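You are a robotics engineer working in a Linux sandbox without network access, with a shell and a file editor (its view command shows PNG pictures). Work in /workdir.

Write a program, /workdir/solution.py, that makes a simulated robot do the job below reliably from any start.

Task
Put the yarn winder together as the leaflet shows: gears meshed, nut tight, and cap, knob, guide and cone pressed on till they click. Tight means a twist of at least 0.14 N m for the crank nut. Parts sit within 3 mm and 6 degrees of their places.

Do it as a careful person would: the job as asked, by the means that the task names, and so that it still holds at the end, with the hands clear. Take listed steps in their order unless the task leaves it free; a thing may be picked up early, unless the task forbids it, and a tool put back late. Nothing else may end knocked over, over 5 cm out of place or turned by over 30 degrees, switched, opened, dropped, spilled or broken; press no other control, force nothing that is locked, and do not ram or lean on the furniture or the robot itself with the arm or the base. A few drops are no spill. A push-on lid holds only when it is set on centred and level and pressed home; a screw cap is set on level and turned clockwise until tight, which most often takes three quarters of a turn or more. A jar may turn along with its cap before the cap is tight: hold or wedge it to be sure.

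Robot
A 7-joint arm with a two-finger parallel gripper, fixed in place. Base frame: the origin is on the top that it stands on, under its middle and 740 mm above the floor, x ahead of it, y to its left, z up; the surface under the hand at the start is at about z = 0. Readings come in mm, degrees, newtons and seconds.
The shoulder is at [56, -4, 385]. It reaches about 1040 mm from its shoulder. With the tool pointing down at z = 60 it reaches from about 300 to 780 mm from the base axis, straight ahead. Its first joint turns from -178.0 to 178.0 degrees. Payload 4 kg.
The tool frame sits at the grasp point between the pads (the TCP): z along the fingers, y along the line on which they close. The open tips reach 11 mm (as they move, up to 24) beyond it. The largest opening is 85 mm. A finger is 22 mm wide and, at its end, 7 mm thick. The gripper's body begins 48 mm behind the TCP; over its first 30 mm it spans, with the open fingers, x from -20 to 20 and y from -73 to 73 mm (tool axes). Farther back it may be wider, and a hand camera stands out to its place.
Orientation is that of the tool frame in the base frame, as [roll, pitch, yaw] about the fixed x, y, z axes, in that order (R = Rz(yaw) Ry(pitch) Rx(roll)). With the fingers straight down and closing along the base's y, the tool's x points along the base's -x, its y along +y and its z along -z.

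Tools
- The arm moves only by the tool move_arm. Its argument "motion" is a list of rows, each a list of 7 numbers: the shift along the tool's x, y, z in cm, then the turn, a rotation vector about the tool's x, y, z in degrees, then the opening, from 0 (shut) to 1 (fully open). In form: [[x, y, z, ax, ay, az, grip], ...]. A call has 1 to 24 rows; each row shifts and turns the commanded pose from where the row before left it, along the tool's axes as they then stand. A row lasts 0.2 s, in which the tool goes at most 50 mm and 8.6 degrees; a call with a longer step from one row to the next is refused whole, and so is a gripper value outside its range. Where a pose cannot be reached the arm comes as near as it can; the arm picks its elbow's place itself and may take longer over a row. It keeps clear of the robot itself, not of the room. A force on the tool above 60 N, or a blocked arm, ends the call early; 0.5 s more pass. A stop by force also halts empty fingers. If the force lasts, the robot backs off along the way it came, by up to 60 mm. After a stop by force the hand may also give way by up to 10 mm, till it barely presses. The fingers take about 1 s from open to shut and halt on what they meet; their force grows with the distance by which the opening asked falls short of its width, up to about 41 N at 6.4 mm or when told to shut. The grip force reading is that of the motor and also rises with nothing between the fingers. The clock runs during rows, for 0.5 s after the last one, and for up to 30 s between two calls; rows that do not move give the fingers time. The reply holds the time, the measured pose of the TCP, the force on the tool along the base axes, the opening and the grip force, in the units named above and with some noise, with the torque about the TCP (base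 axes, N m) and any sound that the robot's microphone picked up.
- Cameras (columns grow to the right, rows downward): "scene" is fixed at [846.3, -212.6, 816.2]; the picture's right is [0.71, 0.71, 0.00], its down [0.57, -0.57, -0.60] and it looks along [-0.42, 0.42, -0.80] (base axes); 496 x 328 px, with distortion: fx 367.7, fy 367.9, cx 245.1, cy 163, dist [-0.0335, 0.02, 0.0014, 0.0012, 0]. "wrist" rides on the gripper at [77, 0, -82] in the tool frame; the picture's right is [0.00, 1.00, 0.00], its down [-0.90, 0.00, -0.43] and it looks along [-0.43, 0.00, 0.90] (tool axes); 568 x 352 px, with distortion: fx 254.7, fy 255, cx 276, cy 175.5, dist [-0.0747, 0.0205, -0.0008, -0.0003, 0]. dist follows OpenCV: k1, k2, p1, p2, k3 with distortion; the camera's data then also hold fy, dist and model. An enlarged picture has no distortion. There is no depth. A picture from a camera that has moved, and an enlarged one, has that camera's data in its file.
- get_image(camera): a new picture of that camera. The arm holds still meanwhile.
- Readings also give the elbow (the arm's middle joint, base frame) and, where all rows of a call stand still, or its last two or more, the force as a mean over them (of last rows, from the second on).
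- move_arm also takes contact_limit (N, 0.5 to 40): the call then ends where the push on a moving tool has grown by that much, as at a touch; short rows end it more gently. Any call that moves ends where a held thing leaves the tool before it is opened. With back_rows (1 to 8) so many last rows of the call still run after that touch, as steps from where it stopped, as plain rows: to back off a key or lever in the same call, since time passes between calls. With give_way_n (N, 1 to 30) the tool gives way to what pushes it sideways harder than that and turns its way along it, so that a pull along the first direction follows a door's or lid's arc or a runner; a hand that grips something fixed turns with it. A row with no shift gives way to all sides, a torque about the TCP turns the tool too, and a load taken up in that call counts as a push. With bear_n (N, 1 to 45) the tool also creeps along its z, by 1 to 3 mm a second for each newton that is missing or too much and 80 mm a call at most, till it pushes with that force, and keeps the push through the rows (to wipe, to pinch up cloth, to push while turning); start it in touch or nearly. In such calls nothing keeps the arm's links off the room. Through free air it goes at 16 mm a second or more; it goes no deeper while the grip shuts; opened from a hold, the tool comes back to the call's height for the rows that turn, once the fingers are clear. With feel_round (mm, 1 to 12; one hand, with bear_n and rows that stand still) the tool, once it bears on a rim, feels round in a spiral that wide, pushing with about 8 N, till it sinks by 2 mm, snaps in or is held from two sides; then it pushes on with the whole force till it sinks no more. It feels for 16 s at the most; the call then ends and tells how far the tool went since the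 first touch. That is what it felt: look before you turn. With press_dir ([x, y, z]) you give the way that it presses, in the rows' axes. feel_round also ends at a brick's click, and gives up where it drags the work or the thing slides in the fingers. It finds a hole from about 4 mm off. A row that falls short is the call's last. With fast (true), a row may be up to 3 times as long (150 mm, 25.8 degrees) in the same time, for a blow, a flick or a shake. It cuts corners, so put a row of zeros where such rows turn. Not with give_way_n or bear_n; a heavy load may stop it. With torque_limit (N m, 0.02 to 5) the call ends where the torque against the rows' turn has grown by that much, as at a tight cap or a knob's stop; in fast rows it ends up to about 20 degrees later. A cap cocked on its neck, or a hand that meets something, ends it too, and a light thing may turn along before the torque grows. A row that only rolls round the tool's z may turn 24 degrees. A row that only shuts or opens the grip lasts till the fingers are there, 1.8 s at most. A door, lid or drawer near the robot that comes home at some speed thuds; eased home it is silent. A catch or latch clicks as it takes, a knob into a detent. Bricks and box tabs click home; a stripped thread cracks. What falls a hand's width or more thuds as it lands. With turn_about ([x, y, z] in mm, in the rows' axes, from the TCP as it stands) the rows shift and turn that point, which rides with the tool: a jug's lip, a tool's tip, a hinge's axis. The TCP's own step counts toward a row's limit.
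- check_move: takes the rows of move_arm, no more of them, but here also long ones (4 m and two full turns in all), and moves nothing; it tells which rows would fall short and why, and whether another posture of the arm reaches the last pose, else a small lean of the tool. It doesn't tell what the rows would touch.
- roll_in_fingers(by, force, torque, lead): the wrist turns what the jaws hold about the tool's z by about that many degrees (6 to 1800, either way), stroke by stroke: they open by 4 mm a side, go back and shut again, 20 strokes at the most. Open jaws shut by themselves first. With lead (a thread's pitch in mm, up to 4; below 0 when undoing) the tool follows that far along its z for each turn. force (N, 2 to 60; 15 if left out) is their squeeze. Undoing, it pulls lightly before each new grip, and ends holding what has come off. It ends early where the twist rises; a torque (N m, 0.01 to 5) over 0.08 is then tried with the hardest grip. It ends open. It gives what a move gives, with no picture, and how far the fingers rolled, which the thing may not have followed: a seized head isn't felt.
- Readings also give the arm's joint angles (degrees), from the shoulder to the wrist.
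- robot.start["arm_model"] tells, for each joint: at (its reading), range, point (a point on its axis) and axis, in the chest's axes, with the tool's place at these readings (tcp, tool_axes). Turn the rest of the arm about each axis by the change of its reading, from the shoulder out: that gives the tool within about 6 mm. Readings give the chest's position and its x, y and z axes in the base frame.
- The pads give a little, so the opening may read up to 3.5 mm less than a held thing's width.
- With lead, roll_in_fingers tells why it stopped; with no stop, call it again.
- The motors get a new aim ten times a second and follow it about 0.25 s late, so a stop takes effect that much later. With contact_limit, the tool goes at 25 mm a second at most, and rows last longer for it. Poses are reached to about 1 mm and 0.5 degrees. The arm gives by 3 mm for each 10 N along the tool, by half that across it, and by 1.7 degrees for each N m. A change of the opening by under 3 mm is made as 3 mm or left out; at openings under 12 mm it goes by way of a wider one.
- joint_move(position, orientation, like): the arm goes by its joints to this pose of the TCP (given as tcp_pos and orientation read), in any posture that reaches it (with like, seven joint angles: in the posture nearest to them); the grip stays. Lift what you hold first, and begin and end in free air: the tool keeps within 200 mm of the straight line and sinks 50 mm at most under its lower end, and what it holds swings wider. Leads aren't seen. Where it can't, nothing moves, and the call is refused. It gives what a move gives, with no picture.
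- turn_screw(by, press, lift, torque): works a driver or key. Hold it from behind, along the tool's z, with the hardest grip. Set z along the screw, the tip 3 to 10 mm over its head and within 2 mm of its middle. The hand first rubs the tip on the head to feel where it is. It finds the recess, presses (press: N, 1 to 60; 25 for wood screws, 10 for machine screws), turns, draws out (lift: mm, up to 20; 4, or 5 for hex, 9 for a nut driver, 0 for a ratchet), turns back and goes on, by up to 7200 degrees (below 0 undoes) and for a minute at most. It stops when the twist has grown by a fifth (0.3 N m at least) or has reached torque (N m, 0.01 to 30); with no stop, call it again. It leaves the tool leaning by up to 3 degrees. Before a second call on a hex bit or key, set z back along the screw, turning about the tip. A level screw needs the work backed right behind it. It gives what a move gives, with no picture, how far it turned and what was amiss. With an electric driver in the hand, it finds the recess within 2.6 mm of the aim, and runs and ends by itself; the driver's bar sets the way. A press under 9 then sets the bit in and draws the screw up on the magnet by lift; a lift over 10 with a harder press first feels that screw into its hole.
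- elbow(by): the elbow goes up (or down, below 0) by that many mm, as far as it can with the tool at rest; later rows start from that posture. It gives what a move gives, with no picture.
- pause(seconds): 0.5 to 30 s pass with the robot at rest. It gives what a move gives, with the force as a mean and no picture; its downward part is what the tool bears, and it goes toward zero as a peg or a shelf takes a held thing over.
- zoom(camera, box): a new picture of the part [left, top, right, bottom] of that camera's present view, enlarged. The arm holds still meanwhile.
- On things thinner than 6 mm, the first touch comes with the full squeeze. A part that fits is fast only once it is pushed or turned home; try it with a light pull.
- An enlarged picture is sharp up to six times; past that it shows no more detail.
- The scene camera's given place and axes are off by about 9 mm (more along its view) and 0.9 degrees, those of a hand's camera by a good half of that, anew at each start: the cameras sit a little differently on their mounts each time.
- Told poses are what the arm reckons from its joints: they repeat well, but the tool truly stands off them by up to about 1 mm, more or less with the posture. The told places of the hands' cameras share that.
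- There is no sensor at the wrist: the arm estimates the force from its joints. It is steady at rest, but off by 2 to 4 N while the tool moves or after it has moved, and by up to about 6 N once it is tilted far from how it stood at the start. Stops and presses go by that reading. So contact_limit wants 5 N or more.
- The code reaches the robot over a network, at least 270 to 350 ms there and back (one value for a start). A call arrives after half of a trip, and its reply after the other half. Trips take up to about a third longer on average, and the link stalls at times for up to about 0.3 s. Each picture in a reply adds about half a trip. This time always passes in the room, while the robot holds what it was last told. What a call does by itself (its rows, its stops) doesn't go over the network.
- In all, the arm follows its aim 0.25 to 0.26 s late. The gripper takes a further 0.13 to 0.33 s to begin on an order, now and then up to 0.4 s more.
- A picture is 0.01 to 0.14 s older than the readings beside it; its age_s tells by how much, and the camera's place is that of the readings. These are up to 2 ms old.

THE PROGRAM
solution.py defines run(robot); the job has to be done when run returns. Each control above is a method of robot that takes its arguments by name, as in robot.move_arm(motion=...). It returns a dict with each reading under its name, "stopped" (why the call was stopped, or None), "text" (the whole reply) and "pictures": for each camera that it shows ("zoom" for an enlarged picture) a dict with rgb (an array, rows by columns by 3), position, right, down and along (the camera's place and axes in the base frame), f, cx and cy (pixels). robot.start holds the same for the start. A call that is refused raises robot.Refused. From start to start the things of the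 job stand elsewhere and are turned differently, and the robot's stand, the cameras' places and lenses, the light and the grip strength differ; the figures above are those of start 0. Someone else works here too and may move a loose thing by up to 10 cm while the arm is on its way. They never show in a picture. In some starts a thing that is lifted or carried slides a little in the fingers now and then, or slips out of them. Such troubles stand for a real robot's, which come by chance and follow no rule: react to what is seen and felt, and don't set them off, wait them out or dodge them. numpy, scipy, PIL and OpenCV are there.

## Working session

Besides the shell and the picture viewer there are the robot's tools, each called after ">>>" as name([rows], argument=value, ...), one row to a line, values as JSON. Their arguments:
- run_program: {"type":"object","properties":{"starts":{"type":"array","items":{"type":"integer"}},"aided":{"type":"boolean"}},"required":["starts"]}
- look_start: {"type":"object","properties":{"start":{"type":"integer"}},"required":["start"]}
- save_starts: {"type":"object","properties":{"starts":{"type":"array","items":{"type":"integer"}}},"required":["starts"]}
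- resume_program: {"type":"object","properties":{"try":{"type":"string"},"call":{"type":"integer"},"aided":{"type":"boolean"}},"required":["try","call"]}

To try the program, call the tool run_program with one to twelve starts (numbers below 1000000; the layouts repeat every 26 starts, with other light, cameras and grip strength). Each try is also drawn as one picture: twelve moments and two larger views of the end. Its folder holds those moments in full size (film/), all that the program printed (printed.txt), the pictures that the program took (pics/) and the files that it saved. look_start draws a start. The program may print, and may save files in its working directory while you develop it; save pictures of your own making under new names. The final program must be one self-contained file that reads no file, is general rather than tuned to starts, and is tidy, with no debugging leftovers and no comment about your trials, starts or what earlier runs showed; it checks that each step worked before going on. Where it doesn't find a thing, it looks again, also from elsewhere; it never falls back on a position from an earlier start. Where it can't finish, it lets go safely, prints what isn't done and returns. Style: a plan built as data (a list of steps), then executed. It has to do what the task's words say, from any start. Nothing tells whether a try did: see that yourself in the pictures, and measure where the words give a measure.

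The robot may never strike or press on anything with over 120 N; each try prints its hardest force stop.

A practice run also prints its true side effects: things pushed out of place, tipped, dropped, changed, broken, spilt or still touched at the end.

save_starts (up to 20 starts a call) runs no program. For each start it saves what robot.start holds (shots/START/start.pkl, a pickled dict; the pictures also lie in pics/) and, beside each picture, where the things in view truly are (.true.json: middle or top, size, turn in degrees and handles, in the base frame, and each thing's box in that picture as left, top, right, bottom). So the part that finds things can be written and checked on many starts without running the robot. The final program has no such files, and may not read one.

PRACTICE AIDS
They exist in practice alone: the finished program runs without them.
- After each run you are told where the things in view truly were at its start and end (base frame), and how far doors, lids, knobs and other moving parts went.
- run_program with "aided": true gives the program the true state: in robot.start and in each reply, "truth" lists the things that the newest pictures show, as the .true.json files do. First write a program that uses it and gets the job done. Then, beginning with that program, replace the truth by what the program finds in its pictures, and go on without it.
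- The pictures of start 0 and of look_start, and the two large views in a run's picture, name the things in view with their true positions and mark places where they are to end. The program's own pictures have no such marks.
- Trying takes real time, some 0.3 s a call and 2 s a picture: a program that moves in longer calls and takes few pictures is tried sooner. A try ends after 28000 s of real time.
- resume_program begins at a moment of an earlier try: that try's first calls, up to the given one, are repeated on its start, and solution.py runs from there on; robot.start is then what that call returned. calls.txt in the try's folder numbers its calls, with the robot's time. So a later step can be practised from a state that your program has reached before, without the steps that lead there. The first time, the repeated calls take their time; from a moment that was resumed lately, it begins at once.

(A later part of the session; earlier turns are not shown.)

View /workdir/out/m.png

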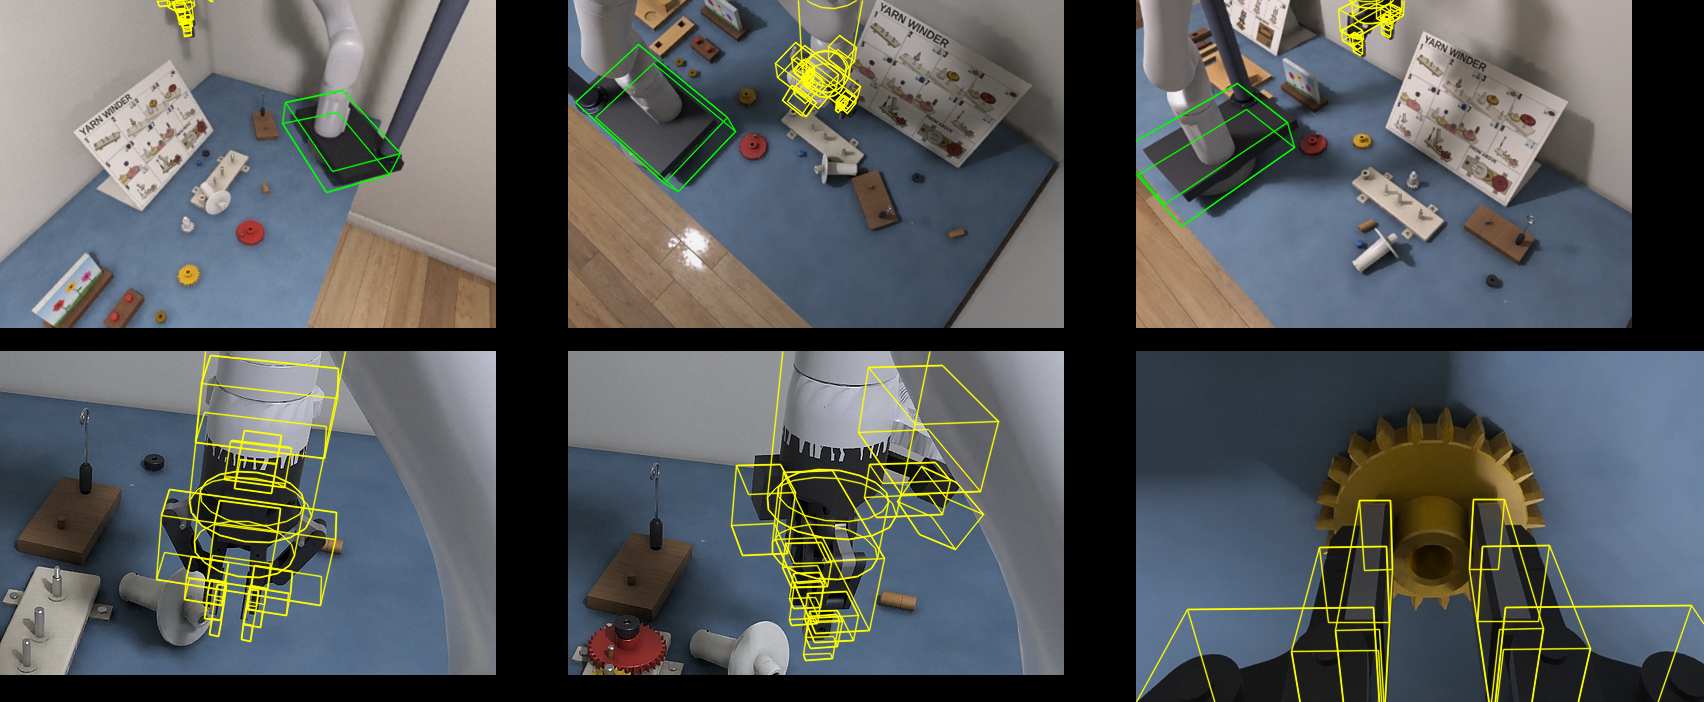

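```bash
cd /workdir && ls && cat src/00_head.py && cat src/10_shapes.py
```

```text
dev
out
pics
runs
shots
solution.py
src
start0
"""Puts the yarn winder together as its leaflet shows.

The hand camera surveys the table and is calibrated on the winder's base. Each part is then found
by its colour, measured by fitting its outline, taken with a grasp that is planned clear of
everything else, and fitted by feel. Lengths are in mm, angles in degrees and forces in N; a pose
is a 4 x 4 matrix in the robot's base frame.
"""
import itertools
import math
from dataclasses import dataclass, field

import cv2
import numpy as np
from scipy import ndimage
from scipy.spatial.transform import Rotation

UP = np.array([0.0, 0.0, 1.0])


class Setback(Exception):
    """Something did not go as planned; the step may be tried again."""


# ------------------------------------------------------------------------------------- geometry

def frame(place=(0, 0, 0), axes=None):
    pose = np.eye(4)
    pose[:3, 3] = place
    if axes is not None:
        pose[:3, :3] = axes
    return pose


def turn(*vector):
    """The rotation matrix of a rotation vector given in degrees."""
    return cv2.Rodrigues(np.radians(np.array(vector, float)))[0]


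def turn_of(axes):
    return np.degrees(Rotation.from_matrix(axes).as_rotvec())


def spun(pose, angle):
    """The pose turned about its own z."""
    return pose @ frame(axes=turn(0, 0, angle))


def shifted(pose, shift):
    return frame(pose[:3, 3] + shift, pose[:3, :3])


def inverse(pose):
    return frame(-pose[:3, 3] @ pose[:3, :3], pose[:3, :3].T)


def carry(pose, points):
    return np.asarray(points, float) @ pose[:3, :3].T + pose[:3, 3]


def unit(vectors):
    return vectors / (np.linalg.norm(vectors, axis=-1, keepdims=True) + 1e-12)


def length(vector):
    return float(np.linalg.norm(vector))


def angle_between(a, b):
    return math.degrees(math.acos(np.clip(unit(a) @ unit(b), -1, 1)))


def heading(vector):
    return math.degrees(math.atan2(vector[1], vector[0]))


def wrapped(angle):
    return (angle + 180) % 360 - 180


def pointing(yaw, tilt):
    """Axes whose z leans by `tilt` from the vertical towards the heading `yaw`."""
    return turn(0, 0, yaw) @ turn(0, tilt, 0)


def circle(count):
    angles = np.arange(count) * 2 * np.pi / count
    return np.c_[np.cos(angles), np.sin(angles), np.zeros(count)]


def line(start, end, step=45.0, swing=8.0):
    """Poses from `start` (left out) straight to `end`, at most `step` mm and `swing` deg apart."""
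    shift = end[:3, 3] - start[:3, 3]
    twist = turn_of(start[:3, :3].T @ end[:3, :3])
    count = max(1, math.ceil(max(length(shift) / step, length(twist) / swing)))
    return [frame(start[:3, 3] + shift * t, start[:3, :3] @ turn(*twist * t))
            for t in np.arange(1, count + 1) / count]


# --------------------------------------------------------------------------------------- shapes

class Solid:
    """A box, or a cylinder about its z: what clearances and lines of sight are reckoned with."""

    def __init__(self, pose, half, is_round=False):
        self.pose, self.half, self.is_round = pose, np.array(half, float), is_round
        self.back = inverse(pose)
        rim = circle(16) if is_round else np.array([[1, 1, 0], [-1, 1, 0], [-1, -1, 0], [1, -1, 0]])
        self.corners = carry(pose, np.vstack([rim - UP, rim + UP]) * self.half)

    def moved(self, pose):
        return Solid(pose @ self.pose, self.half, self.is_round)

    def distance(self, points):
        local = np.abs(carry(self.back, points))
        if self.is_round:
            over = np.stack([np.hypot(local[..., 0], local[..., 1]) - self.half[0],
                             local[..., 2] - self.half[2]], -1)
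        else:
            over = local - self.half
        return np.linalg.norm(np.maximum(over, 0), axis=-1) + np.minimum(over.max(-1), 0)

    def hides(self, points, eye):
        """Whether the solid stands between each point and the eye."""
        origin = carry(self.back, eye)
        rays = carry(self.back, points) - origin + 1e-9
        ends = np.stack([(-self.half - origin) / rays, (self.half - origin) / rays])
        enter, leave = ends.min(0).max(-1), ends.max(0).min(-1)
        if self.is_round:
            a, b = (rays[:, :2] ** 2).sum(1), rays[:, :2] @ origin[:2]
            root = np.sqrt(np.maximum(b * b - a * (origin[:2] @ origin[:2] - self.half[0] ** 2), 0))
            enter, leave = np.maximum(enter, (-b - root) / a), np.minimum(leave, (root - b) / a)
        return np.maximum(enter, 0) < np.minimum(leave, 1 - 1.5 / np.linalg.norm(rays, axis=1))

    def surface(self, step):
        spans = [np.linspace(-h, h, math.ceil(2 * h / step) + 1) for h in self.half]
        if self.is_round:
            radius, top = self.half[0], self.half[2]
            rings = [(radius, z) for z in spans[2]]
            rings += [(r, z) for r in np.arange(radius - step, 0, -step) for z in (-top, top)]
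            local = np.vstack([circle(math.ceil(6.3 * r / step) + 2) * r + UP * z for r, z in rings])
        else:
            local = np.stack(np.meshgrid(*spans), -1).reshape(-1, 3)
            local = local[(np.abs(local) > self.half - 1e-6).any(1)]
        return carry(self.pose, local)


def box(xs, ys, zs, pose=frame()):
    spans = np.array([xs, ys, zs], float)
    return Solid(pose @ frame(spans.mean(1)), np.abs(spans[:, 1] - spans[:, 0]) / 2)


def drum(radius, low, high, pose=frame()):
    return Solid(pose @ frame(UP * (low + high) / 2), (radius, radius, (high - low) / 2), True)


class Lathe:
    """A turned form. Its profile lists (radius, height): outwards, up the side, and inwards."""

    def __init__(self, profile, pose=frame(), lowest_edge=-1.0):
        self.profile, self.pose, self.back = np.array(profile, float), pose, inverse(pose)
        self.steps = np.diff(self.profile, axis=0)
        normals = unit(self.steps[:, ::-1] * (1, -1))
        points, tangents, sides, marks = [], [], [], []
        for i, (radius, z) in enumerate(self.profile[1:-1]):
            if z >= lowest_edge:
                rim = circle(int(np.clip(3.2 * radius, 14, 64)))
                points.append(rim * radius + UP * z)
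                tangents.append(np.cross(UP, rim))
                sides.append(np.stack([rim * n[0] + UP * n[1] for n in normals[i:i + 2]], 1))
                marks.append(np.full(len(rim), normals[i] @ normals[i + 1] < 0.8))
        self.rims = [np.concatenate(part) for part in (points, tangents, sides, marks)]
        self.walls = np.array([(*(start + step * t), step[0] / step[1])
                               for start, step in zip(self.profile, self.steps)
                               if step[1] > 1.4 and start[1] >= lowest_edge
                               for t in (np.arange(0.5, step[1] / 2.2) * 2.2 / step[1])]).reshape(-1, 3)

    def edges(self, eye):
        """Points, tangents and outward normals (zero at a crease) of the edges that face the eye."""
        eye = carry(self.back, eye)
        points, tangents, outward = facing_edges(*self.rims, eye)
        radius, z, slope = self.walls.T
        cosine = (radius + slope * (eye[2] - z)) / (math.hypot(eye[0], eye[1]) + 1e-9)
        seen = np.abs(cosine) < 1
        for side in (-1, 1):
            angle = math.atan2(eye[1], eye[0]) + side * np.arccos(cosine[seen])
            out = np.c_[np.cos(angle), np.sin(angle), 0 * angle]
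            points = np.vstack([points, out * radius[seen, None] + UP * z[seen, None]])
            tangents = np.vstack([tangents, out * slope[seen, None] + UP])
            outward = np.vstack([outward, out])
        axes = self.pose[:3, :3].T
        return carry(self.pose, points), tangents @ axes, outward @ axes

    def contains(self, points):
        local = carry(self.back, points)
        radius, z = np.hypot(local[..., 0], local[..., 1]), local[..., 2]
        inside = np.zeros(z.shape, bool)
        for (r0, z0), (dr, dz) in zip(self.profile, self.steps):
            if dz:
                inside ^= ((z0 > z) != (z0 + dz > z)) & (radius + 0.15 * np.sign(dz) < r0 + (z - z0) * dr / dz)
        return inside


class Slab:
    """A box whose straight edges are fitted, apart from those that lie on the table."""

    def __init__(self, solid, step=6.0):
        self.solid = solid
        rows = []
        for along, a, b in ((0, 1, 2), (1, 0, 2), (2, 0, 1)):
            for side_a, side_b in itertools.product((-1, 1), (1,) if along < 2 else (-1, 1)):
                normals = np.eye(3)[[a, b]] * [[side_a], [side_b]]
                for t in np.arange(step / 2 - solid.half[along], solid.half[along] - 2, step):
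                    rows.append((normals.sum(0) * solid.half + np.eye(3)[along] * t, np.eye(3)[along], normals))
        points, tangents, sides = map(np.array, zip(*rows))
        axes = solid.pose[:3, :3].T
        self.rims = carry(solid.pose, points), tangents @ axes, sides @ axes, np.zeros(len(rows), bool)

    def edges(self, eye):
        return facing_edges(*self.rims, eye)

    def contains(self, points):
        return self.solid.distance(points) < -0.2


def facing_edges(points, tangents, sides, creased, eye):
    facing = np.einsum('nsk,nk->ns', sides, eye - points) > 0
    outline = facing[:, 0] != facing[:, 1]
    seen = outline | (facing[:, 0] & creased)
    return points[seen], tangents[seen], (unit(sides.sum(1)) * outline[:, None])[seen]


class Shape:
    """A rigid thing: exact `forms` for fitting its edges, and `solids` for its bulk."""

    def __init__(self, forms, solids, step=3.0):
        self.forms, self.solids = forms, solids
        self.cloud = np.vstack([solid.surface(step) for solid in solids])
        self.middle = (self.cloud.min(0) + self.cloud.max(0)) / 2
        self.radius = np.linalg.norm(self.cloud - self.middle, axis=1).max()

    def edges(self, eye):
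        """The edges that the shape does not hide itself: points, tangents, outward normals."""
        points, tangents, outward = map(np.vstack, zip(*(form.edges(eye) for form in self.forms)))
        reach = np.cumsum(np.linspace(0.8, 3.0, 40))
        rays = points[:, None] + unit(eye - points)[:, None] * reach[reach < 2 * self.radius, None]
        seen = ~np.any([form.contains(rays).any(1) for form in self.forms], axis=0)
        return points[seen], tangents[seen], outward[seen]


def rounded_top(radius, top, rounding):
    return [(radius - rounding * (1 - math.cos(a)), top - rounding * (1 - math.sin(a)))
            for a in np.radians([0, 30, 60, 90])] + [(0, top)]


def bore_mouth(radius, depth):
    return [(0, depth), (radius, depth), (radius, 1.1), (radius + 1.1, 0)]


def pin(radius, low, top):
    return [(radius, low), (radius, top - 1.1), (radius - 1.1, top), (0, top)]


def wheel(root, hub):
    profile = [(5.15, 0), (root, 0), (root, 10), (hub, 10), (hub, 24), (6.2, 24), (5.15, 22.9), (5.15, 0)]
    return Lathe(profile, lowest_edge=8), [drum(root + 4.6, 0, 10), drum(hub, 10, 24)]


def at_x(x):
    return frame((x, 0, 0))


# The base's frame lies on the table under the idler's axle; its x points to the crank's axle.
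SOCKET, SPINDLE, AXLE, CRANK = at_x(-120.4), at_x(-45.4), at_x(0), at_x(67.8)
WASHER = [(0, 16), (10, 16), (10, 18)]
PLATE = box((-136, 115.5), (-36.2, 36.2), (0, 15.6))
TABS = [box((x - 12, x + 12), (side * 36, side * 59.5), (0, 3)) for x in (-84.5, 70) for side in (-1, 1)]
BASE = Shape(
    [Lathe(WASHER + pin(4, 18, 50), SPINDLE), Lathe(WASHER + pin(5, 18, 52.5), AXLE),
     Lathe(WASHER + [(5, 18), (5, 42)] + pin(2.95, 42, 56), CRANK),
     Lathe([(0, 16), (10.9, 16), (10.9, 36), (6.2, 36), (4.7, 34.5), (4.7, 18), (0, 18)], SOCKET), Slab(PLATE)],
    [PLATE, *TABS, drum(4, 16, 50, SPINDLE), drum(5, 16, 52.5, AXLE), drum(5, 16, 42, CRANK),
     drum(3, 42, 56, CRANK), drum(11, 16, 36, SOCKET)], step=4)

BLOCK_BODY = box((-75, 75), (-40, 40), (0, 20))
BLOCK_HOLE = frame((49.5, 0, 4))
BLOCK = Shape([Slab(BLOCK_BODY), Lathe([(0, 20)] + pin(5, 20, 33), at_x(-35))],
              [BLOCK_BODY, drum(5, 20, 33, at_x(-35))], step=5)

# The leaflet's frame lies under the middle of its lower edge; it leans back towards +y.
LEAFLET_BOARD = box((-210, 210), (0, 297), (-3, 0), frame(axes=turn(63.5, 0, 0)))
LEAFLET = Shape([Slab(LEAFLET_BOARD, 15)], [LEAFLET_BOARD, box((-210, 210), (0, 195), (0, 3)),
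                                            box((-210, 210), (100, 195), (0, 200))], step=15)

CRANK_PIN = at_x(28)
BARREL = frame((0, 0, 24), turn(0, 22, 0))
EYELET = frame((0, 0, 120), turn(90, 0, 0))
IDLER_FORM, IDLER_BULK = wheel(24.9, 9.5)
CRANK_FORM, CRANK_BULK = wheel(37.2, 10.8)

SMALL_GEAR = Shape([Lathe([(0, 0), (14.9, 0), (14.9, 10), (9.5, 10), (9.5, 40)] + pin(5, 40, 54), lowest_edge=8)],
                   [drum(19.5, 0, 10), drum(9.5, 10, 40), drum(5, 40, 54)])
IDLER_GEAR = Shape([IDLER_FORM], IDLER_BULK)
CRANK_GEAR = Shape([CRANK_FORM, Lathe([(0, 10)] + pin(3.35, 10, 26), CRANK_PIN)],
                   CRANK_BULK + [drum(3.5, 10, 26, CRANK_PIN)])
NUT = Shape([Lathe([(3.2, 0), (12.8, 0), (12.8, 14.5), (3.2, 14.5), (3.2, 0)])], [drum(13, 0, 15)])
CAP = Shape([Lathe(bore_mouth(5, 10) + [(9, 0)] + rounded_top(9, 15, 2.8))], [drum(9, 0, 15)])
KNOB = Shape([Lathe(bore_mouth(3.7, 15) + [(8.45, 0)] + rounded_top(8.45, 40, 3.8))], [drum(8.5, 0, 40)])
GUIDE = Shape([Lathe([(0, 0), (3.4, 0), (4.5, 1.1), (4.5, 16), (8, 16), (8, 49), (3.5, 55), (1.7, 55),
                      (1.7, 109), (0, 109)]),
               Lathe([(9.4 + 1.6 * math.cos(a), 2 * math.sin(a)) for a in np.radians(np.arange(-120, 301, 60))],
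                     EYELET, -3)],
              [drum(4.5, 0, 16), drum(8, 16, 53), drum(1.8, 53, 109), drum(11, -3, 3, EYELET)])
CONE = Shape([Lathe([(0, 0), (41.8, 0), (41.8, 4.1), (17.8, 4.1), (14.6, 83), (16, 84), (16, 88), (14, 90), (0, 90)],
                    BARREL),
              Lathe(bore_mouth(5.2, 13) + [(10.45, 0), (10.45, 28), (0, 28)])],
             [drum(42, 0, 4, BARREL), drum(17.3, 4, 44, BARREL), drum(15.8, 44, 90, BARREL), drum(10.5, 0, 24)])

STAND = [box((-110, 130), (-170, 190), (0, 102))]


def fingertip(gap):
    """How far the fingertips reach beyond the TCP at this opening."""
    return 11 + 0.95 * (math.sqrt(57.1 ** 2 - (gap / 2 - 5) ** 2) - 43)


def fingers(gap, widest=None):
    """The fingers in the tool's frame, at one opening or swept from `gap` to `widest`."""
    inner, outer = gap / 2, (widest or gap) / 2
    tip, back = fingertip(gap), fingertip(widest or gap)
    solids = [box((-20, 20), np.array([-1, 1]) * max(66, outer + 31), (-95, tip - 56))]
    for side in (-1, 1):
        solids += [box((-11, 11), (side * inner, side * (outer + 7.5)), (back - 38, tip)),
                   box((-11, 11), (side * inner, side * (outer + 14)), (back - 42, tip - 17)),
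                   box((-15, 15), (side * (inner + 1), side * (outer + 32)), (back - 60, tip - 37))]
    return solids


WRIST = [drum(40, -110, -62), drum(47, -345, -100), box((-68, -35), (-22, 22), (-125, -75)),
         box((-17, 17), (-25, 25), (-30, 2), frame((77, 0, -82), turn(0, -25.5, 0))),
         box((30, 80), (-15, 15), (-125, -98)), box((30, 85), (-50, 50), (-185, -135))]
```

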